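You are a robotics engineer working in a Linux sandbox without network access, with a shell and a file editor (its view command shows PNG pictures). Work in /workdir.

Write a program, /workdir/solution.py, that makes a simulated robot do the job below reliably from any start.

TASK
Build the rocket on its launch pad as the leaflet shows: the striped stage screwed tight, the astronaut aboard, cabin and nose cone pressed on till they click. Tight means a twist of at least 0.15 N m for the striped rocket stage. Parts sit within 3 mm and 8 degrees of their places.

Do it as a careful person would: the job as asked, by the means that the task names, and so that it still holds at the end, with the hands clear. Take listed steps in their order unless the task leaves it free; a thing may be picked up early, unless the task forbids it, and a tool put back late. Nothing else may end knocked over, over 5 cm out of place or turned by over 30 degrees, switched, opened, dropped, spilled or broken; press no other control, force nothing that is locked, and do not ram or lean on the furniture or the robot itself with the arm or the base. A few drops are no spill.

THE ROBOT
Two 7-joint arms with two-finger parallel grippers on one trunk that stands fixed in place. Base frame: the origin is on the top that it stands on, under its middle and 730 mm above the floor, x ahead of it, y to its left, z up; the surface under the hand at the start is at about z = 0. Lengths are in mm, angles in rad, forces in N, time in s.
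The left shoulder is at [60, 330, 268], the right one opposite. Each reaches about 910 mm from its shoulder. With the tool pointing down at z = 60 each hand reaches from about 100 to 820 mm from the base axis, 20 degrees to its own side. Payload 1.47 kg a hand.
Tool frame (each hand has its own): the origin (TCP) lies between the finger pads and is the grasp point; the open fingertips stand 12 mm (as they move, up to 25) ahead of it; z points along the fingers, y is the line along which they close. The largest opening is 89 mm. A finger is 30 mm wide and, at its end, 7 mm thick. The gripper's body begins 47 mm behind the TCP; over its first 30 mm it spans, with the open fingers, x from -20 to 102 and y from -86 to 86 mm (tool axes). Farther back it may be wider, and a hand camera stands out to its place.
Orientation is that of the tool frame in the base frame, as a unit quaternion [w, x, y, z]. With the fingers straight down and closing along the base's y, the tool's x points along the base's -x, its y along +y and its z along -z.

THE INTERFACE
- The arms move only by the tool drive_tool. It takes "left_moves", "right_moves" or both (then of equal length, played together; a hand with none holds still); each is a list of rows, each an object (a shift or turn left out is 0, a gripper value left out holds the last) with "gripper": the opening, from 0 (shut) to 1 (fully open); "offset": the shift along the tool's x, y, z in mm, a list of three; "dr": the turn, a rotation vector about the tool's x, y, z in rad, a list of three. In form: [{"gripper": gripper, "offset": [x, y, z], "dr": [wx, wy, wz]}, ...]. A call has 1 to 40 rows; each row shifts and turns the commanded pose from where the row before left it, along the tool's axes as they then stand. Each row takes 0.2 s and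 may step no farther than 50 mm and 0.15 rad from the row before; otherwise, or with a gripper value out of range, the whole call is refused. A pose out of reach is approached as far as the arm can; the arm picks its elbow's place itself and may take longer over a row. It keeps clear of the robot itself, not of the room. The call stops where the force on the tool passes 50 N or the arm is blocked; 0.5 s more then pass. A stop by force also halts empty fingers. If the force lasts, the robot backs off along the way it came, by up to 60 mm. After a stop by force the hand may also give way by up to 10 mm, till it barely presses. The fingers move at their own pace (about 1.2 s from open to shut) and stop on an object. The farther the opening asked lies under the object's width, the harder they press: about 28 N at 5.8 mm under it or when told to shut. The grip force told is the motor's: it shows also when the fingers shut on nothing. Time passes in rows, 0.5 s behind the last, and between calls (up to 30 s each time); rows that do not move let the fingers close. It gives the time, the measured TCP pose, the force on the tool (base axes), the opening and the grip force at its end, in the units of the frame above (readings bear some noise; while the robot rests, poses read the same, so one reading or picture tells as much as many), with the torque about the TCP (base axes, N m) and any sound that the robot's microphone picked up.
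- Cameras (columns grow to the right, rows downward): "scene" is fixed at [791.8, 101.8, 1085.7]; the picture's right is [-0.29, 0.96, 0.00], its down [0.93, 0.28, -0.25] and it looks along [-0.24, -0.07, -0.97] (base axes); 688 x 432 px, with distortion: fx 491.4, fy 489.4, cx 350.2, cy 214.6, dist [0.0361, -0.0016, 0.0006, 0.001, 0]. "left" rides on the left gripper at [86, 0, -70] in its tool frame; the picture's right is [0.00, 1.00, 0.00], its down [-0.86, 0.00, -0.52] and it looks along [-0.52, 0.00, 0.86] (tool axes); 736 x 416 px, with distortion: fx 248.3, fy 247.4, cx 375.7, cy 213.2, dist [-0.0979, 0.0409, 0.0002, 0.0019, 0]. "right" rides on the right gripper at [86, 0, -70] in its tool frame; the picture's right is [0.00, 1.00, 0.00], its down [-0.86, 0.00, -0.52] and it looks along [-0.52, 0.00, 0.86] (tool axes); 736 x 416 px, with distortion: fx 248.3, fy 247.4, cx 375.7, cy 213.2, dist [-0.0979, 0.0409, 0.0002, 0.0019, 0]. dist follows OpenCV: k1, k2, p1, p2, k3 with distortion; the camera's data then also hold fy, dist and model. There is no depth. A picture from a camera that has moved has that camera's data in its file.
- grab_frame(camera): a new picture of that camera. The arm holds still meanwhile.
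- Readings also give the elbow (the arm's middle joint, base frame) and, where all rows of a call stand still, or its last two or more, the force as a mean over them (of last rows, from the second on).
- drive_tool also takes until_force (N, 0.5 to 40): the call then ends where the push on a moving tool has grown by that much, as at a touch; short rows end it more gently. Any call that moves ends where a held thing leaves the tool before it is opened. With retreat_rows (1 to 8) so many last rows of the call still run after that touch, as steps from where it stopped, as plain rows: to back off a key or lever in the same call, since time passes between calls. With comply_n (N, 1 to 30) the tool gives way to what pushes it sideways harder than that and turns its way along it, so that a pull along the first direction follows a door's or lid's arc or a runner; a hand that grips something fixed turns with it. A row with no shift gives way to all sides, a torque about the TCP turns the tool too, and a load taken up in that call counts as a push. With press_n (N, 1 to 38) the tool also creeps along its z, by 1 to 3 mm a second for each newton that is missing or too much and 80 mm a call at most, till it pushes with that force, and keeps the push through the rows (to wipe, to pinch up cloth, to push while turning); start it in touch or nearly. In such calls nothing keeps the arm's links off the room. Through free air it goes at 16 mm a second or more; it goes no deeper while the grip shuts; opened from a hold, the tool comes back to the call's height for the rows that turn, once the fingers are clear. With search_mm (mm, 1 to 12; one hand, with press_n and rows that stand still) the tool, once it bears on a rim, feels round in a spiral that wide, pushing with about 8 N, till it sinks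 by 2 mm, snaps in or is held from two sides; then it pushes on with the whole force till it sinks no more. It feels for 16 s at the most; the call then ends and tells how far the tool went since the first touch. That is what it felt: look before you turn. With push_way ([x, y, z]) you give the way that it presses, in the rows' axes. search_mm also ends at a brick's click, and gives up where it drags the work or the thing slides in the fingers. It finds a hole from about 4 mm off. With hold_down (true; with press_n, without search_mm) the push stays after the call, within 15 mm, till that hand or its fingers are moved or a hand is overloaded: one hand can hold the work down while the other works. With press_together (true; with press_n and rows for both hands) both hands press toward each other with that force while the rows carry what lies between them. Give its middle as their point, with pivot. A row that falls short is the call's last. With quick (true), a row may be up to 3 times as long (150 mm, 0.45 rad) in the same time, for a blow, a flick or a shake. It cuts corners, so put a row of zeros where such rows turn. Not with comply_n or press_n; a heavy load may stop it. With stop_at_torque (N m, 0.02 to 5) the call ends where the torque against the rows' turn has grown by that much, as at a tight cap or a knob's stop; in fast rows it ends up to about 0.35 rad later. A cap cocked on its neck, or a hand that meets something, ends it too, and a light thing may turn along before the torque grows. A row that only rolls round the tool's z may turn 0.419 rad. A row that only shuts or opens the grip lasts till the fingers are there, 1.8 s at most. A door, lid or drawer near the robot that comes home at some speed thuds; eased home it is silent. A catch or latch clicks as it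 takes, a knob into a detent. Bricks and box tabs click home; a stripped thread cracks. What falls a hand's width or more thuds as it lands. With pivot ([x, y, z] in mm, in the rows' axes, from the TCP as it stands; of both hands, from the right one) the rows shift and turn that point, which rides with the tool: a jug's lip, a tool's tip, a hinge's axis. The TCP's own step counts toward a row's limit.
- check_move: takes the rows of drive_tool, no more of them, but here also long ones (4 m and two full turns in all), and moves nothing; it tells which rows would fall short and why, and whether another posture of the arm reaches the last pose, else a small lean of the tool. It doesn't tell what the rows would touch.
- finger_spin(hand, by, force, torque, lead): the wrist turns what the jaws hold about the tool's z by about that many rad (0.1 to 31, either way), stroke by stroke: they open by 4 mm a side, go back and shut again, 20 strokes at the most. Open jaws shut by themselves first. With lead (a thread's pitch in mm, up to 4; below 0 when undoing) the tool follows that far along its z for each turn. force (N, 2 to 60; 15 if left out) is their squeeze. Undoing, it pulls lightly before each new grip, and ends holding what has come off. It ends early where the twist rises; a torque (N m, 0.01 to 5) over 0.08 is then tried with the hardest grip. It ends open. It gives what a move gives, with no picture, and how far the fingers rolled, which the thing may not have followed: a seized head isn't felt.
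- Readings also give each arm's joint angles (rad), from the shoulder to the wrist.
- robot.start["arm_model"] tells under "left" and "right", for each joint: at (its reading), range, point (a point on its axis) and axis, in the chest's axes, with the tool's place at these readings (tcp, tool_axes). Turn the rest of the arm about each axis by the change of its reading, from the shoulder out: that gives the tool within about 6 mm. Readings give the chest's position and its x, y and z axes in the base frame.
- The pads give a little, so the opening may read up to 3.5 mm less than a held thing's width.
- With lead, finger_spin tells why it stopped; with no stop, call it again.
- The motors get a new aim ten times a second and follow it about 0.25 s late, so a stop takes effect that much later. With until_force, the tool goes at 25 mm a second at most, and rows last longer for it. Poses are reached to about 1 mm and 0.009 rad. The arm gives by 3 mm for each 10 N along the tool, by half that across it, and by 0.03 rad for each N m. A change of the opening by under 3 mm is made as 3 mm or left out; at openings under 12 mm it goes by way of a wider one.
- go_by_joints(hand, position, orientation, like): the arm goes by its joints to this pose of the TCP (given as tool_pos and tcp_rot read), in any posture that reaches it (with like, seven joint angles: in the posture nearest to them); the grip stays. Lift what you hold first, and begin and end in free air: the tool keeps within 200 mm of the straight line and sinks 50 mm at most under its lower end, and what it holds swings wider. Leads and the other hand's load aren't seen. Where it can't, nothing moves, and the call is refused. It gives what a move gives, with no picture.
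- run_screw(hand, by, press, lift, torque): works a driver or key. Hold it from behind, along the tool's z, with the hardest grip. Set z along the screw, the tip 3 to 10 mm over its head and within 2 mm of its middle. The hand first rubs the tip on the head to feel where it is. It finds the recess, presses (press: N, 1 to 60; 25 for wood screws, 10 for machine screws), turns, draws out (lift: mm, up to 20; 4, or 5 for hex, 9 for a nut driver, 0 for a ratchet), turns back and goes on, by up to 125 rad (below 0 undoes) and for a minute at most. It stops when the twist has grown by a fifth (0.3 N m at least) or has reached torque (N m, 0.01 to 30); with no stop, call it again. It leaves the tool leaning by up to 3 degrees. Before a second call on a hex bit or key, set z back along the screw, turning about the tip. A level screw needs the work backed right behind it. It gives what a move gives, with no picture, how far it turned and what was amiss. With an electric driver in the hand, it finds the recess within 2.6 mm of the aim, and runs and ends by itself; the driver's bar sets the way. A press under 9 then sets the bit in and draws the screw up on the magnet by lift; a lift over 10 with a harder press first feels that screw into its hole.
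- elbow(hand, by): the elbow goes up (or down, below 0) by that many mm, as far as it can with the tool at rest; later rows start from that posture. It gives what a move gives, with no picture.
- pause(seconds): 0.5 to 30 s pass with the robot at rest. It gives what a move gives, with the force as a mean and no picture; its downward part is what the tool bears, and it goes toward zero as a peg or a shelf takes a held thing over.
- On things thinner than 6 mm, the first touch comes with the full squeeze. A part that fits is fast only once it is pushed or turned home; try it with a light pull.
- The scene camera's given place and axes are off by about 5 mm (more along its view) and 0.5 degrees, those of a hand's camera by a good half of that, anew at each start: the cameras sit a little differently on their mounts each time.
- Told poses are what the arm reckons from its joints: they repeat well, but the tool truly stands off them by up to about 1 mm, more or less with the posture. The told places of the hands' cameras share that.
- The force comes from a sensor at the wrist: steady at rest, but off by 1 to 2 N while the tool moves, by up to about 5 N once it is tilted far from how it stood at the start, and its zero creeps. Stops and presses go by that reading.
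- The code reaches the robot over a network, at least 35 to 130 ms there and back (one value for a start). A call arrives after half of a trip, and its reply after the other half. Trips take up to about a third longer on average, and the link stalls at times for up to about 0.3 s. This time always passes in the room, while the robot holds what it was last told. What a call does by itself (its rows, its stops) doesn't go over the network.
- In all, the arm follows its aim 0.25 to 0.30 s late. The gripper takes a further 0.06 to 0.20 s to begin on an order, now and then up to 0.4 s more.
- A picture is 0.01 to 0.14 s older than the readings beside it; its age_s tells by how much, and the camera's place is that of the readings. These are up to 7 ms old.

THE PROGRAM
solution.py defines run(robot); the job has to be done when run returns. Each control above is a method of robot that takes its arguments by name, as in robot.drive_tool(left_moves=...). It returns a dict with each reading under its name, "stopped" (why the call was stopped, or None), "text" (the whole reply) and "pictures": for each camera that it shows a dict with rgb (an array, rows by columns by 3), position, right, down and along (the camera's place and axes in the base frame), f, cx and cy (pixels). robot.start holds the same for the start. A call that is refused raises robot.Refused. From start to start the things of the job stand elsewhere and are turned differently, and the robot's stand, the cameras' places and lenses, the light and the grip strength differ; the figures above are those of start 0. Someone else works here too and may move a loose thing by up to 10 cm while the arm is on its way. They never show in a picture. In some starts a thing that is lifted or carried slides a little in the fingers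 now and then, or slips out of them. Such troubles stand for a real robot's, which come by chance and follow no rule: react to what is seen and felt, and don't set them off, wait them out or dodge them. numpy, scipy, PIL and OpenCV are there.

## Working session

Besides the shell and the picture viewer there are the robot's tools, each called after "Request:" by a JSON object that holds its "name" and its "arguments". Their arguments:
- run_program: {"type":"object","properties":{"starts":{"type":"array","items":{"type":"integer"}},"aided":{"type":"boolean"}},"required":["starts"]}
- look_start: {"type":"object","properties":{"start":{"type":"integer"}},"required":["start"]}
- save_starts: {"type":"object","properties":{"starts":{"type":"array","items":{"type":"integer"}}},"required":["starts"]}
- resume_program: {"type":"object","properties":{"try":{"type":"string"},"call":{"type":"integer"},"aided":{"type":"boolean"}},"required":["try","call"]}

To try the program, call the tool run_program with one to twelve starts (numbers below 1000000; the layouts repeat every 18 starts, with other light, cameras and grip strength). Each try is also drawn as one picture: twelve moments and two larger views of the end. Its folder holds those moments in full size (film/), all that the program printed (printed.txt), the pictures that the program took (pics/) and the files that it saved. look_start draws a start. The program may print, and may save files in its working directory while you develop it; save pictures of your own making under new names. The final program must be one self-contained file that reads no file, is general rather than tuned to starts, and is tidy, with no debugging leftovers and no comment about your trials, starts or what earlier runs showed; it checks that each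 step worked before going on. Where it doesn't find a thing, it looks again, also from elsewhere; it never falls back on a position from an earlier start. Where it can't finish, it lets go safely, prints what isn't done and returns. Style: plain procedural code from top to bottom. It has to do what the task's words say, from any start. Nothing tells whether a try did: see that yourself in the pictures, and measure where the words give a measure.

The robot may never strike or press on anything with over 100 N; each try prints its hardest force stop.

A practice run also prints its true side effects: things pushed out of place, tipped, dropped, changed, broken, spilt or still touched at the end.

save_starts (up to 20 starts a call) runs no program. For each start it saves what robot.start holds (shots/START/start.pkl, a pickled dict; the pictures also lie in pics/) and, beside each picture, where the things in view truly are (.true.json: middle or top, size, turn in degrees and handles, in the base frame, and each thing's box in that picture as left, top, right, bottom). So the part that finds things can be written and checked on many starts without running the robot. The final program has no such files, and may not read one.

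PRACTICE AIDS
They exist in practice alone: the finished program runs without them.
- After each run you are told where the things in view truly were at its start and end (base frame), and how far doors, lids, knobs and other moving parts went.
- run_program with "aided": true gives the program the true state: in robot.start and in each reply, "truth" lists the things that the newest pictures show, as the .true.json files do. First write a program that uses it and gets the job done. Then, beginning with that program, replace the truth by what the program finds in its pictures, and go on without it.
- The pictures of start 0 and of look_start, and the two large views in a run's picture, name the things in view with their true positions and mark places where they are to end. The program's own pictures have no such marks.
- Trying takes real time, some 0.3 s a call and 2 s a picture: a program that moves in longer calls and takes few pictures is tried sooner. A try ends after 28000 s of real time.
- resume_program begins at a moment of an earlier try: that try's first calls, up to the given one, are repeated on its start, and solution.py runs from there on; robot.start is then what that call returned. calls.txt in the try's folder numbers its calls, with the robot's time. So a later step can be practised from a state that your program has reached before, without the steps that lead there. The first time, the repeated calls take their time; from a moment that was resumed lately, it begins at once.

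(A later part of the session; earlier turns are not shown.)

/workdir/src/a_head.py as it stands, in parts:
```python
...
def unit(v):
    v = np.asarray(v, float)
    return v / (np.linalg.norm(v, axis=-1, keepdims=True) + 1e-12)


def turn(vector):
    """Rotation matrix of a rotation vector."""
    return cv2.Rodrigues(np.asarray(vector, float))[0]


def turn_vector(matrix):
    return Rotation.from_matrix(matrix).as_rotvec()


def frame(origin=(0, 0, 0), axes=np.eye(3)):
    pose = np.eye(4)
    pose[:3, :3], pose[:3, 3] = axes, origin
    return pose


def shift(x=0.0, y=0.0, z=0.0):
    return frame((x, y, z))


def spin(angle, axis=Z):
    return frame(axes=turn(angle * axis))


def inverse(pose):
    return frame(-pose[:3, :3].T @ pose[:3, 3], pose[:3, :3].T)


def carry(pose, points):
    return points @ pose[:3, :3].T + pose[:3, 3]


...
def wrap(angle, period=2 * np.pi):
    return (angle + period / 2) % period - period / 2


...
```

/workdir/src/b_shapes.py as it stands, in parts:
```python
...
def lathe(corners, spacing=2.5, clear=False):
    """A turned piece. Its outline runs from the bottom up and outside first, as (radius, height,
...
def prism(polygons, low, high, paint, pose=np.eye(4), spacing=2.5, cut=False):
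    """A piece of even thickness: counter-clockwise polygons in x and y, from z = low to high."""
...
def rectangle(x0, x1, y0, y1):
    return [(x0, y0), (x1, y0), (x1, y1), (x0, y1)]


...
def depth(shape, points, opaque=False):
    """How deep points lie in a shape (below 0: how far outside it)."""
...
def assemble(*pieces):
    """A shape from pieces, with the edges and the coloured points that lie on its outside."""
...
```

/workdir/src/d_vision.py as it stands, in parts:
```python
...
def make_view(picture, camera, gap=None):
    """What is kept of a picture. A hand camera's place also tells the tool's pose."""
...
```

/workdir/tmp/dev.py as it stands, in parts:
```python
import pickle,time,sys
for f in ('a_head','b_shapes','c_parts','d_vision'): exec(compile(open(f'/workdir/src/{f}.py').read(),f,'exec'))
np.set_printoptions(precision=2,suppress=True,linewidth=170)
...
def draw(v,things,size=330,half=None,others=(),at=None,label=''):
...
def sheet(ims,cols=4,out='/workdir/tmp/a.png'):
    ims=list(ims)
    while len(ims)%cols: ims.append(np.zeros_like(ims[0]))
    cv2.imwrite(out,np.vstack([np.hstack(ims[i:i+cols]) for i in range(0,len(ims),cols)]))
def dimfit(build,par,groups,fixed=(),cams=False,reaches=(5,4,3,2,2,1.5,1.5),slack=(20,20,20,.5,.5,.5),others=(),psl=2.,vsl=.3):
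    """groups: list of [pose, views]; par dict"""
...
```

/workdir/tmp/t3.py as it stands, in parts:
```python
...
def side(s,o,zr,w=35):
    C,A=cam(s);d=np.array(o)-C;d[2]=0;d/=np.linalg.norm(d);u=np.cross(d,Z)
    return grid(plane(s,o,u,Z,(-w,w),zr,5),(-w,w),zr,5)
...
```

View /workdir/tmp/a.png

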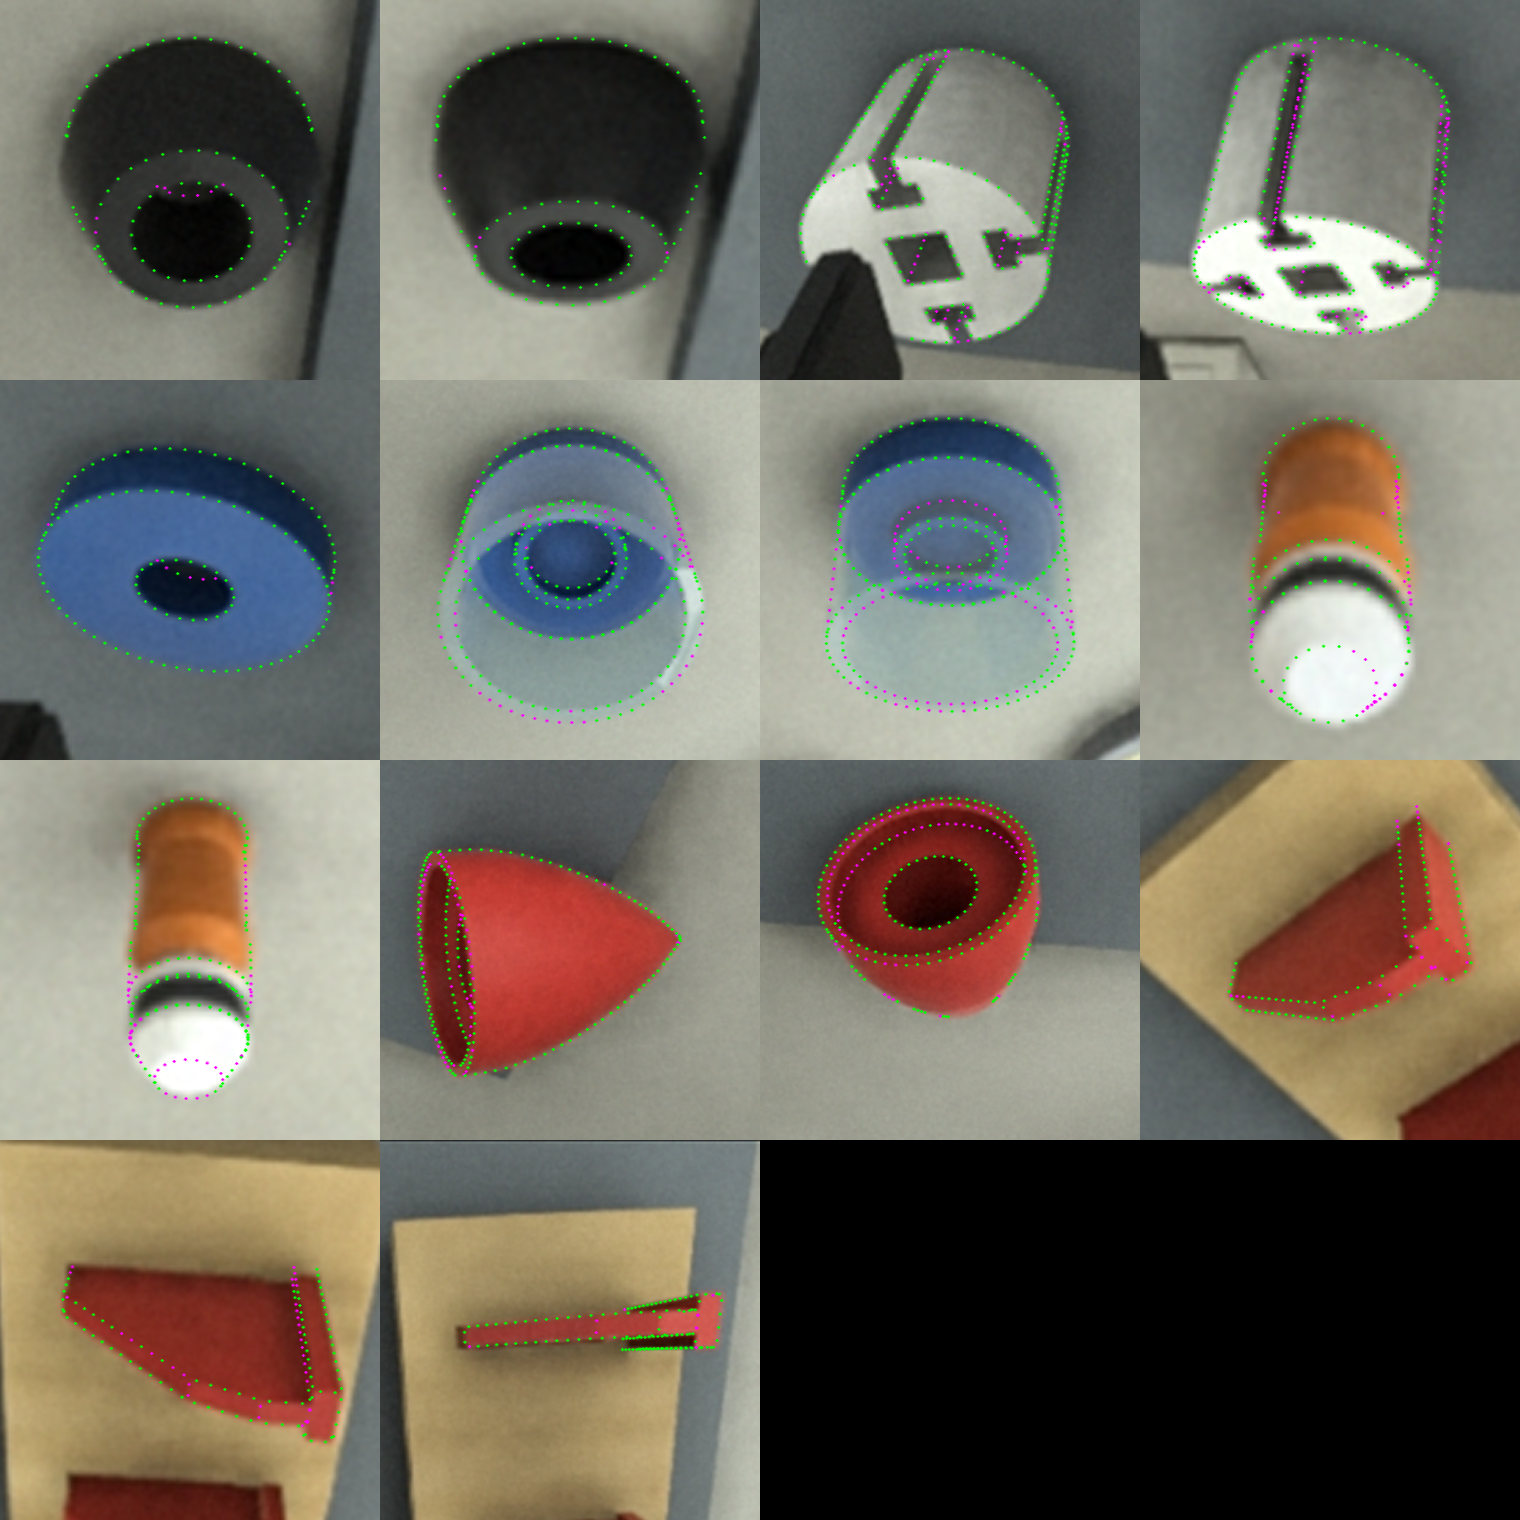

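```bash
cd /workdir
cat > src/c_parts.py <<'E'

# --------------------------------------------------------------------------- the kit and the hand

UPRIGHT = frame(axes=np.array([X, Z, -Y]).T)
SIDEWAYS = frame(axes=np.array([Y, Z, X]).T)
T_SLOT = np.array([(13.1, -4.9), (18, -4.9), (18, -2.3), (23.9, -2.3), (23.9, 2.3), (18, 2.3), (18, 4.9), (13.1, 4.9)])
BOARD = prism([rectangle(-120, 120, -140, 140)], 0, 12, "slate", spacing=7)

SHAPES = {
    "pad": assemble(
        lathe([(0, 0, None), (68, 0, None), (68, 10.5, None), (67.2, 11, "grey"), (59.95, 12.1, "yellow"), (57.25, 12.1, "grey"),
               (31.2, 12.1, "steel"), (0, 12.1, None)], 4),
        prism([rectangle(-6, 6, -6, 6)], 12, 84.4, "steel"),
        lathe([(0, 84, None), (4, 84, None), (4, 91, "steel"), (4, 101.8, "steel"), (3, 104.4, "steel"), (0, 104.4, None)], 1.5)),
    "nozzle": assemble(lathe([(8.8, 0, "black"), (20.8, 0, "black"), (20.8, 6, "black"), (14, 24, "black"), (8.8, 24, None)], 2)),
    "tail": assemble(
        lathe([(0, 0, "white"), (24.1, 0, "white"), (24.1, 44, "white"), (0, 44, None)]),
        prism([T_SLOT @ turn(k * np.pi / 2 * Z)[:2, :2] for k in range(4)] + [rectangle(-6.15, 6.15, -6.15, 6.15)],
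              -0.01, 44.01, "white", cut=True)),
    "fin": assemble(
        prism([[(4.2, 16), (12, 16), (30, 0), (45, 0), (45, 32.7), (22.2, 55.8), (11.5, 60), (4.2, 60)]], -2, 2, "red", UPRIGHT, 2),
        prism([rectangle(0, 4.2, 16, 60)], -4.5, 4.5, "red", UPRIGHT, 2)),
    "ring": assemble(lathe([(8.8, 0, "blue"), (26, 0, "blue"), (26, 10, "blue"), (8.8, 10, None)])),
    "stage": assemble(lathe([(4.5, 0, "white"), (24, 0, "white"), (24, 22, "red"), (24, 30, "white"), (24, 50, "white"),
                             (18.5, 50, "white"), (18.5, 55, "white"), (17, 57, "white"), (0, 57, None), (0, 16, None), (4.5, 16, None)])),
    "cabin": assemble(
        lathe([(0, 0, None), (24, 0, "blue"), (24, 11.8, "blue"), (11.9, 11.8, "blue"), (11.9, 16.7, "blue"), (9.7, 16.7, None),
               (9.7, 11.8, None), (0, 11.8, None)]),
        lathe([(21, 11.8, None), (24, 11.8, "glass"), (24, 40, "glass"), (21, 40, None)], clear=True)),
    "astronaut": assemble(lathe([(0, 0, None), (8.8, 0, "orange"), (8.8, 4, "orange"), (7.9, 7, "orange"), (7.9, 20, "orange"),
                                 (8.8, 23, "orange"), (8.6, 30, "orange"), (7.6, 32.5, "white"), (8.1, 35.2, "black"),
                                 (8.1, 40, "white"), (7.2, 43, "white"), (4.8, 46, "white"), (0, 46, None)], 1.5)),
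    "nose": assemble(lathe([(25, 0, "red"), (27.5, 0, "red"), (27.6, 10, "red"), (26.3, 20, "red"), (23.4, 30, "red"), (19.4, 40, "red"),
                            (14.6, 50, "red"), (8.5, 60, "red"), (1.2, 69.3, "red"), (0, 69.3, None), (0, 30, None), (12.3, 30, None),
                            (12.3, 7.3, "red"), (25, 7.3, None)])),
    "hull board": assemble(BOARD),
    "fin board": assemble(BOARD, prism([rectangle(-100, -30, -90, 110)], 12, 34, "wood", spacing=6)),
    "leaflet": assemble(prism([[(-96, 0), (96, 0), (-88, 265), (-96, 262)]], -210, 210, "paper", SIDEWAYS @ frame(axes=np.diag([1, 1, 1])), 12)),
}

CAMERA_MOUNT = frame((86, 0, -70), np.array([[0, 1, 0], [-0.8559, 0, -0.5172], [-0.5172, 0, 0.8559]]).T)
FINGER = assemble(prism([[(0, 0), (0, -42), (6, -60), (40, -85), (55, -70), (24, -38), (13, -34), (13, -20), (7, -18), (7, 0)]],
                        -15, 15, None, SIDEWAYS))
FULL_GAP = 89.0

STATE = {"mount error": {camera: np.eye(4) for camera in HANDS + ("scene",)}, "things": {}, "aim": {},
         "held": dict.fromkeys(HANDS)}


def finger_reach(gap):
    """How far the fingertips stand ahead of the TCP at an opening."""
    return float(np.sqrt(55 ** 2 - (gap / 2 - 9) ** 2) - 29.8)


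def finger_poses(gap):
    return [spin(angle) @ shift(0, gap / 2, finger_reach(gap)) for angle in (0, np.pi)]


def hand_balls(gap):
    """Balls (x, y, z, radius) in the tool frame that cover the hand."""
    finger = [(x, 3.5, z, 3.5) for x in (-12, -4, 4, 12) for z in (-3, -11, -18)]
    finger += [(x, 7, z, 7) for x in (-9, 0, 9) for z in (-26, -35)] + [(0, 14, -47, 17), (0, 26, -66, 18)]
    balls = [(x, side * (y + gap / 2), z + finger_reach(gap), r) for x, y, z, r in finger for side in (1, -1)]
    balls += [(0, y, -68, 22) for y in (-45, -15, 15, 45)] + [(0, y, z, 42) for y in (-25, 25) for z in (-100, -135)]
    balls += [(84, y, -74, 27) for y in (-12, 12)] + [(55, 0, -105, 32)]
    return np.array(balls, float)

E
cat > src/e_arms.py <<'E'

# ---------------------------------------------------------------------------------------- arms

class Trouble(Exception):
    """A step that did not work."""


def arm_chain(hand, joints):
    """Tool poses, and a point on each joint's axis with that axis, for rows of joint angles."""
    model = STATE["arms"][hand]
    rotation, origin = np.tile(np.eye(3), (len(joints), 1, 1)), np.tile(STATE["chest"], (len(joints), 1))
    points, axes = [], []
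    for point, axis, angle in zip(np.array(model["point"]), unit(model["axis"]), (joints - model["at"]).T):
        points.append(rotation @ point + origin)
        axes.append(rotation @ axis)
        cross = np.cross(np.eye(3), axis)
        rotation = rotation @ (np.eye(3) + np.sin(angle)[:, None, None] * cross + (1 - np.cos(angle))[:, None, None] * (cross @ cross))
        origin = points[-1] - rotation @ point
    tools = np.tile(np.eye(4), (len(joints), 1, 1))
    tools[:, :3, :3], tools[:, :3, 3] = rotation @ np.array(model["tool_axes"]).T, rotation @ model["tcp"] + origin
    return tools, np.stack(points, 1), np.stack(axes, 1)


def solve_joints(hand, goals, joints, rounds=30):
    """Joint angles for tool poses, from first guesses whose third joint stays. Also gives how
    awkward each posture is: infinite if it misses its goal or lies at a limit or a singularity."""
    joints, free = joints.copy(), [0, 1, 3, 4, 5, 6]
    for _ in range(rounds):
        tools, points, axes = arm_chain(hand, joints)
        miss = np.hstack([(goals - tools)[:, :3, 3] / 300, turn_vector(goals[:, :3, :3] @ tools[:, :3, :3].transpose(0, 2, 1))])
        slopes = np.concatenate([np.cross(axes, tools[:, None, :3, 3] - points) / 300, axes], 2)[:, free]
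        step = np.linalg.solve(slopes @ slopes.transpose(0, 2, 1) + 2e-3 * np.eye(6), slopes @ miss[..., None])[..., 0]
        joints[:, free] += step * np.minimum(1, 0.5 / (np.abs(step).max(1, keepdims=True) + 1e-9))
    joints[:, ::2] = wrap(joints[:, ::2])
    low, high = np.array(STATE["arms"][hand]["range"]).T
    room = np.minimum(joints - low, high - joints).min(1)
    agility = np.linalg.svd(slopes, compute_uv=False)[:, -1]
    cost = (0.6 * np.abs(joints[:, 2]) + 0.25 * np.abs(joints[:, 4]) + 0.1 * joints[:, 6] ** 2 + 4 * np.maximum(0.6 - room, 0)
            + 12 * np.maximum(0.25 - agility, 0) + np.maximum(450 - points[:, 3, 2], 0) / 150)
    return joints, np.where((np.abs(miss).max(1) < 2e-3) & (room > 0.1) & (agility > 0.08) & (joints[:, 3] > 0.5), cost, np.inf)


def joint_angles(hand):
    return np.array(STATE["now"][hand + "_joint angles"], float)


def finger_gap(hand):
    return STATE["now"][hand + "_finger_gap"]


def arm_balls(hand, joints, gap, load=None):
    """Centres and radii of balls that cover the arm, its hand and a load, for rows of joint angles."""
    tools, points, _ = arm_chain(hand, joints)
    balls = hand_balls(gap)
    if load:
        spots = carry(load[1], load[0]["spots"])
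        balls = np.vstack([balls, np.c_[spots, np.ones(len(spots))][::len(spots) // 40 + 1]])
    centres, radii = [balls[:, :3] @ tools[:, :3, :3].transpose(0, 2, 1) + tools[:, None, :3, 3]], [balls[:, 3]]
    for first, last, radius, shares in ((1, 2, 80, (0.4, 0.7, 1)), (3, 4, 78, (0, 0.25, 0.5, 0.75)), (4, 6, 62, (0, 0.5)), (6, 6, 52, (0,))):
        centres.append(points[:, None, first] + np.array(shares)[:, None] * (points[:, None, last] - points[:, None, first]))
        radii.append(np.full(len(shares), radius))
    return np.concatenate(centres, 1), np.concatenate(radii)


def clearance(hand, joints, gap=None, load=None, spare=()):
    """The least distance from the arm to the table, the other arm and the things not spared."""
    centres, radii = arm_balls(hand, joints, finger_gap(hand) if gap is None else gap, load)
    least = (centres[..., 2] - radii * np.where(radii > 50, 1.6, 1)).min(1)
    for name, thing in STATE["things"].items():
        if name not in spare and name not in STATE["held"].values():
            local = carry(inverse(thing["pose"]), centres)
            near = np.linalg.norm(local - thing["shape"]["middle"], axis=-1) < thing["shape"]["radius"] + radii + 60
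            distance = np.full(near.shape, 200.0)
            distance[near] = -depth(thing["shape"], local[near])
            least = np.minimum(least, (distance - radii).min(1))
    other = HANDS[hand == "left"]
    theirs, sizes = arm_balls(other, joint_angles(other)[None], finger_gap(other))
    for centre, size in zip(theirs[0, sizes > 6], sizes[sizes > 6]):
        least = np.minimum(least, (np.linalg.norm(centres - centre, axis=-1) - radii - size - 15).min(1))
    return least


def postures(hand, goals, gap=None, load=None, spare=(), least=10):
    """The best posture for each tool pose and its cost, which grows as the clearance shrinks."""
    goals = np.array(goals)
    model = STATE["arms"][hand]
    wrists = goals[:, :3, 3] - 220 * goals[:, :3, 2] - STATE["chest"] - model["point"][0]
    bearing = np.arctan2(wrists[:, 1], wrists[:, 0]) * model["axis"][0][2]
    best, costs = np.zeros((len(goals), 7)), np.full(len(goals), np.inf)
    for elbow, roll, bend in ((0, 0, 1.2), (0, 0, -0.8), (0, 1.4, 1.1), (0, -1.4, 1.1), (0.7, 0.5, 1.2), (-0.7, -0.5, 1.2),
                              (0.7, -1, 1), (-0.7, 1, 1)):
        open_ = np.flatnonzero(costs > 1.0)
        if len(open_) == 0:
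            break
        seeds = np.tile([0, 0.3, elbow, 1.9, roll, bend, 0.0], (len(open_), 1))
        seeds[:, 0] = bearing[open_] - elbow
        twist = arm_chain(hand, seeds)[0][:, :3, :3].transpose(0, 2, 1) @ goals[open_, :3, :3]
        seeds[:, 6] = np.arctan2(twist[:, 1, 0] - twist[:, 0, 1], twist[:, 0, 0] + twist[:, 1, 1]) * np.sign(np.dot(model["axis"][6], model["tool_axes"][2]))
        joints, cost = solve_joints(hand, goals[open_], seeds)
        good = cost < costs[open_]
        if good.any():
            room = clearance(hand, joints[good], gap, load, spare)
            cost[good] += np.where(room < least, np.inf, np.maximum(least + 12 - room, 0) / 8)
        better = cost < costs[open_]
        best[open_[better]], costs[open_[better]] = joints[better], cost[better]
    return best, costs


def between(start, end, shares):
    """Poses on the straight way from one pose to another."""
    twist = turn_vector(end[:3, :3] @ start[:3, :3].T)
    return np.array([frame(start[:3, 3] + s * (end - start)[:3, 3], turn(s * twist) @ start[:3, :3]) for s in shares])


def straight_way(hand, joints, end):
    """The postures along a straight move of the tool, or None if the arm can't follow it."""
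    start = arm_chain(hand, joints[None])[0][0]
    count = int(np.linalg.norm((end - start)[:3, 3]) / 12) + 2
    way, cost = solve_joints(hand, between(start, end, np.linspace(0, 1, count + 1)[1:]), np.tile(joints, (count, 1)), 12)
    return way if np.isfinite(cost).all() and np.abs(np.diff(np.vstack([joints, way]), axis=0)).max() < 0.35 else None


def act(control, **arguments):
    STATE["now"] = getattr(STATE["robot"], control)(**arguments)
    return STATE["now"]


def told_pose(hand):
    w, x, y, z = STATE["now"][hand + "_tcp_rot"]
    return frame(STATE["now"][hand + "_tool_pos"], Rotation.from_quat([x, y, z, w]).as_matrix())


def drive(hand, goal, pace=40.0, **options):
    """Moves the tool straight to a pose, by pace mm a row. Gives the reply."""
    start = STATE["aim"][hand]
    count = int(max(np.linalg.norm((goal - start)[:3, 3]) / pace, np.linalg.norm(turn_vector(goal[:3, :3].T @ start[:3, :3])) / 0.12)) + 1
    way = between(start, goal, np.linspace(0, 1, count + 1))
    steps = [inverse(a) @ b for a, b in zip(way, way[1:])]
    rows = [{"offset": step[:3, 3].tolist(), "dr": turn_vector(step[:3, :3]).tolist()} for step in steps]
    for first in range(0, count, 40):
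        reply = act("drive_tool", **{hand + "_moves": rows[first:first + 40]}, **options)
        if reply["stopped"]:
            break
    told = told_pose(hand)
    line = unit((goal - start)[:3, 3])
    if reply["stopped"] and "on the row's line" in reply["stopped"]:
        share = line @ (told - start)[:3, 3] / (np.linalg.norm((goal - start)[:3, 3]) + 1e-9)
        STATE["aim"][hand] = between(start, goal, [share])[0]
    elif reply["stopped"] or np.linalg.norm((told - goal)[:3, 3]) > 3 or "press_n" in options or "comply_n" in options:
        STATE["aim"][hand] = told
    else:
        STATE["aim"][hand] = goal
    return reply


def set_gap(hand, gap):
    """Opens or shuts the fingers. Gives the opening that they come to."""
    act("drive_tool", **{hand + "_moves": [{"gripper": float(np.clip(gap / FULL_GAP, 0, 1))}]})
    return finger_gap(hand)


def load_of(hand):
    name = STATE["held"][hand]
    return name and (STATE["things"][name]["shape"], STATE["things"][name]["in hand"])


def plan_travel(hand, goal, target):
    """The lowest free way to a pose and posture: straight up, over by the joints, straight down.
    Gives the poses and postures between the legs."""
    start, joints, load = STATE["aim"][hand], joint_angles(hand), load_of(hand)
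    ends = clearance(hand, np.array([joints, target]), load=load)
    for margin in (22, 8):
        for height in (0, *range(int(min(start[2, 3], goal[2, 3])) + 25, 480, 25)):
            over = [shift(z=max(height - pose[2, 3], 0)) @ pose for pose in (start, goal)]
            legs = [straight_way(hand, q, top) if top[2, 3] > pose[2, 3] else q[None]
                    for q, pose, top in zip((joints, target), (start, goal), over)]
            if any(leg is None or clearance(hand, leg, load=load).min() < min(end, margin) - 2 for leg, end in zip(legs, ends)):
                continue
            across = np.linspace(legs[0][-1], legs[1][-1], int(np.abs(legs[0][-1] - legs[1][-1]).max() / 0.04) + 3)
            if clearance(hand, across, load=load).min() >= margin:
                return over, legs[1][-1]
    return None


def travel(hand, goal, target=None):
    """Takes the hand to a pose through free air."""
    if target is None:
        (target,), (cost,) = postures(hand, [goal], load=load_of(hand), least=2)
        if not np.isfinite(cost):
            raise Trouble(f"the {hand} hand can't reach {goal[:3, 3].round()}")
    plan = plan_travel(hand, goal, target)
    if plan is None:
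        raise Trouble(f"the {hand} hand has no free way to {goal[:3, 3].round()}")
    (first, second), posture = plan
    if first[2, 3] > STATE["aim"][hand][2, 3]:
        drive(hand, first)
    x, y, z, w = Rotation.from_matrix(second[:3, :3]).as_quat().tolist()
    reply = act("go_by_joints", hand=hand, position=second[:3, 3].tolist(), orientation=[w, x, y, z], like=posture.tolist())
    STATE["aim"][hand] = told_pose(hand) if reply["stopped"] else second
    if not reply["stopped"] and second[2, 3] > goal[2, 3]:
        reply = drive(hand, goal)
    if reply["stopped"] or np.linalg.norm((told_pose(hand) - goal)[:3, 3]) > 4:
        raise Trouble(f"the {hand} hand did not get there: {reply['stopped']}")


def pointing_down(position, yaw, pitch=0.0):
    """A tool pose whose camera looks along the heading yaw; pitch raises the camera's side."""
    return shift(*position) @ spin(yaw) @ spin(np.pi + pitch, Y)


def looking_at(point, distance, yaw, pitch=0.0):
    """The tool pose from which the hand's camera has a point in the middle of its picture."""
    return pointing_down(point, yaw, pitch) @ shift(*-carry(CAMERA_MOUNT, distance * Z))


def snap(camera):
    picture = STATE["robot"].grab_frame(camera=camera)["pictures"][camera]
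    return make_view(picture, camera, finger_gap(camera) if camera in HANDS else None)


def begin(robot):
    STATE.update(robot=robot, now=robot.start, arms=robot.start["arm_model"], chest=np.array(robot.start["chest position"], float))
    for hand in HANDS:
        STATE["aim"][hand] = told_pose(hand)

E
cat > src/z_dev.py <<'E'

# ---- development wrapper (not part of the final program)
import pickle, time as _time, traceback
np.set_printoptions(precision=2, suppress=True, linewidth=200)
_SHOTS = []
_snap = snap
def snap(camera, tag=''):
    r = STATE["robot"].grab_frame(camera=camera); pic = r["pictures"][camera]
    import sys
    _SHOTS.append(dict(pic, tag=tag or sys._getframe(1).f_code.co_name, hand=camera, gap={h: finger_gap(h) for h in HANDS}, truth=r.get('truth'),
                       things={n: t['pose'].copy() for n, t in STATE['things'].items()}, held=dict(STATE['held']), time=STATE['now']['time_s'],
                       cal={k: v.copy() for k, v in STATE['mount error'].items()}, aim={h: told_pose(h) for h in HANDS}))
    if r.get('truth'): STATE['truth'] = r['truth']
    return make_view(pic, camera, finger_gap(camera) if camera in HANDS else None)
_act = act
def act(control, **a):
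    r = _act(control, **a)
    h = a.get('hand') or ('left' if 'left_moves' in a else 'right')
    extra = [l for l in r['text'].split('\n') if not l.startswith(('time_s', 'left_', 'right_', 'chest', 'left joints', 'right joints', 'hardest', 'stops so'))]
    if extra or VERBOSE:
        print('   .', r['time_s'], control, h, {k: v for k, v in a.items() if 'moves' not in k and k not in ('hand', 'position', 'orientation', 'like')} or '', r[h + '_tool_pos'], 'F', r[h + '_wrist_force'], 'gap', r[h + '_finger_gap'], ' | '.join(extra)[:330])
    return r
VERBOSE = False
def truth_things(names=None):
    fins = 0
    for t in STATE['robot'].start['truth']:
        n = t['name']; kind = [k for k, w in dict(pad='pad', nozzle='nozzle', tail='tail', ring='locking', fin='rocket fin', astronaut='astro', stage='stage', cabin='cabin', nose='nose', leaflet='leaflet').items() if w in n] or [n]
        kind = kind[0]
        if kind not in SHAPES or (names and kind not in names): continue
        s = SHAPES[kind]; name = kind
        if kind == 'fin': fins += 1; name = f'fin {fins}'
        pose = shift(*t['centre']) @ spin(np.radians(t['yaw'])) @ shift(*-s['middle'])
        STATE['things'][name] = dict(kind=kind, shape=s, pose=pose, tilt=t['tilt'])
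_run = run
def run(robot):
    t0 = _time.time(); c0 = _time.process_time()
    try: _run(robot)
    finally:
        pickle.dump(_SHOTS, open('shots.pkl', 'wb'))
        print('real', round(_time.time() - t0), 'cpu', round(_time.process_time() - c0), 'pictures', len(_SHOTS))
E
cat > build.sh <<'E'
#!/bin/bash
# build.sh [experiment file]  -> solution.py ; "build.sh final" leaves the dev wrapper out
cd /workdir
if [ "$1" = final ]; then cat src/[a-m]_*.py > solution.py
else cat src/[a-m]_*.py $1 src/z_dev.py > solution.py; fi
python3 -m py_compile solution.py && wc -l solution.py
E
chmod +x build.sh
sed -i "s/for f in ('a_head','b_shapes','c_parts','d_vision'): exec(compile(open(f'\/workdir\/src\/{f}.py').read(),f,'exec'))/import glob\nfor f in sorted(glob.glob('\/workdir\/src\/[a-m]_*.py')): exec(compile(open(f).read(),f,'exec'))/" tmp/dev.py
cat > tmp/t7.py <<'E'
import time;t0=time.time()
exec(open('/workdir/tmp/dev.py').read())
print(time.time()-t0,{k:(len(s['edges']),len(s['walls']),len(s['spots'])) for k,s in SHAPES.items()})
sh=load('005_start0');s4=load('004_start0')
STATE['mount error']=pickle.load(open('cal0.pkl','rb'))
def fb(x0,x1,y0,y1,h): return assemble(BOARD,prism([rectangle(x0,x1,y0,y1)],12,h,'wood',spacing=6))
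vs=[s4[i] for i in (10,11,12,13,14,15)]+[sh[i] for i in (36,45,54,60)]
P=shift(527,341,0)@spin(np.radians(85))
ims=[draw(v,[(SHAPES['fin board'],P)],500,half=300) for v in (vs[0],vs[5],vs[7])]
L=shift(174,6,0)@spin(np.radians(89))
ims+=[draw(v,[(SHAPES['leaflet'],L)],500,half=330) for v in (s4[0],s4[3],sh[9])]
sheet(ims,3)
E
cd tmp; python3 t7.py
```

```text
0.5209665298461914 {'pad': (505, 9, 331), 'nozzle': (165, 13, 147), 'tail': (920, 18, 212), 'fin': (304, 0, 222), 'ring': (174, 4, 144), 'stage': (387, 23, 309), 'cabin': (377, 18, 230), 'astronaut': (157, 33, 183), 'nose': (238, 30, 329), 'hull board': (304, 0, 538), 'fin board': (500, 0, 636), 'leaflet': (272, 0, 486)}
```

View /workdir/tmp/a.png

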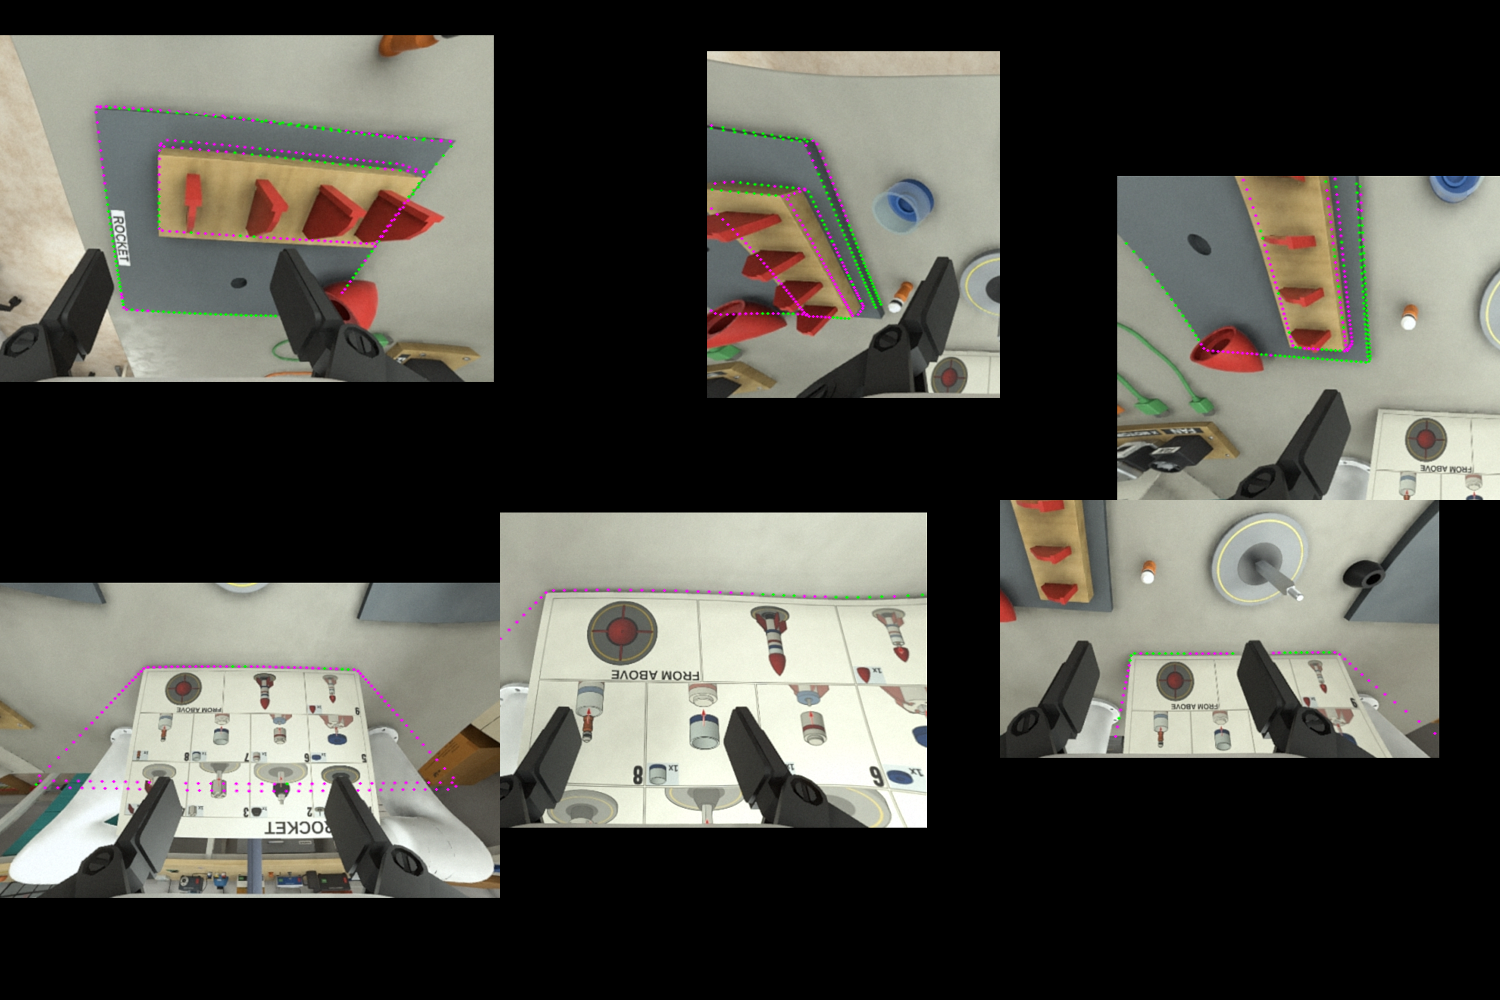

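```bash
cd /workdir/tmp; cat > t7.py <<'E'
exec(open('/workdir/tmp/dev.py').read())
sh=load('005_start0');s4=load('004_start0')
STATE['mount error']=pickle.load(open('cal0.pkl','rb'))
def fb(x0,x1,y0,y1,h): return assemble(BOARD,prism([rectangle(x0,x1,y0,y1)],12,h,'wood',spacing=6))
vs=[s4[i] for i in (10,11,12,13,14,15)]+[sh[i] for i in (36,45,54,60)]
G=[[shift(527,341,0)@spin(np.radians(85)),vs]]
dimfit(fb,dict(x0=-96,x1=-26,y0=-90,y1=110,h=34),G,reaches=(8,5,3,2,2),slack=(5,5,1,1e-4,1e-4,.1))
print(inverse(G[0][0])@np.array([584.79,251.67,14,1]))
def lf(w,a,b,h): return assemble(prism([[(-96,0),(96,0),(b,h),(-96,a)]],-w,w,'paper',SIDEWAYS,12))
G=[[shift(174,6,0)@spin(np.radians(89)),s4[:5]+[sh[9]]]]
s=dimfit(lf,dict(w=210,a=3,b=88,h=265),G,reaches=(12,8,5,3,2,2),slack=(5,5,1,1e-4,1e-4,.1))
sheet([draw(v,[(s,G[0][0])],400,half=330) for v in (s4[0],s4[3],sh[9])],3)
E
python3 t7.py
```

```text
{'x0': -95.04, 'x1': -24.99, 'y0': -89.93, 'y1': 110.04, 'h': 34.05} mad px 0.263 view shifts rms [0.11 0.15 0.12]
  pose [526.68 341.15   0.14] axis [0. 0. 1.] yaw 85.5
[-84.59 -65.02  13.85   1.  ]
{'w': 212.05, 'a': -0.01, 'b': 87.23, 'h': 257.01} mad px 0.261 view shifts rms [0.07 0.03 0.13]
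  pose [173.24   5.93   5.3 ] axis [-0. -0.  1.] yaw 88.9
```

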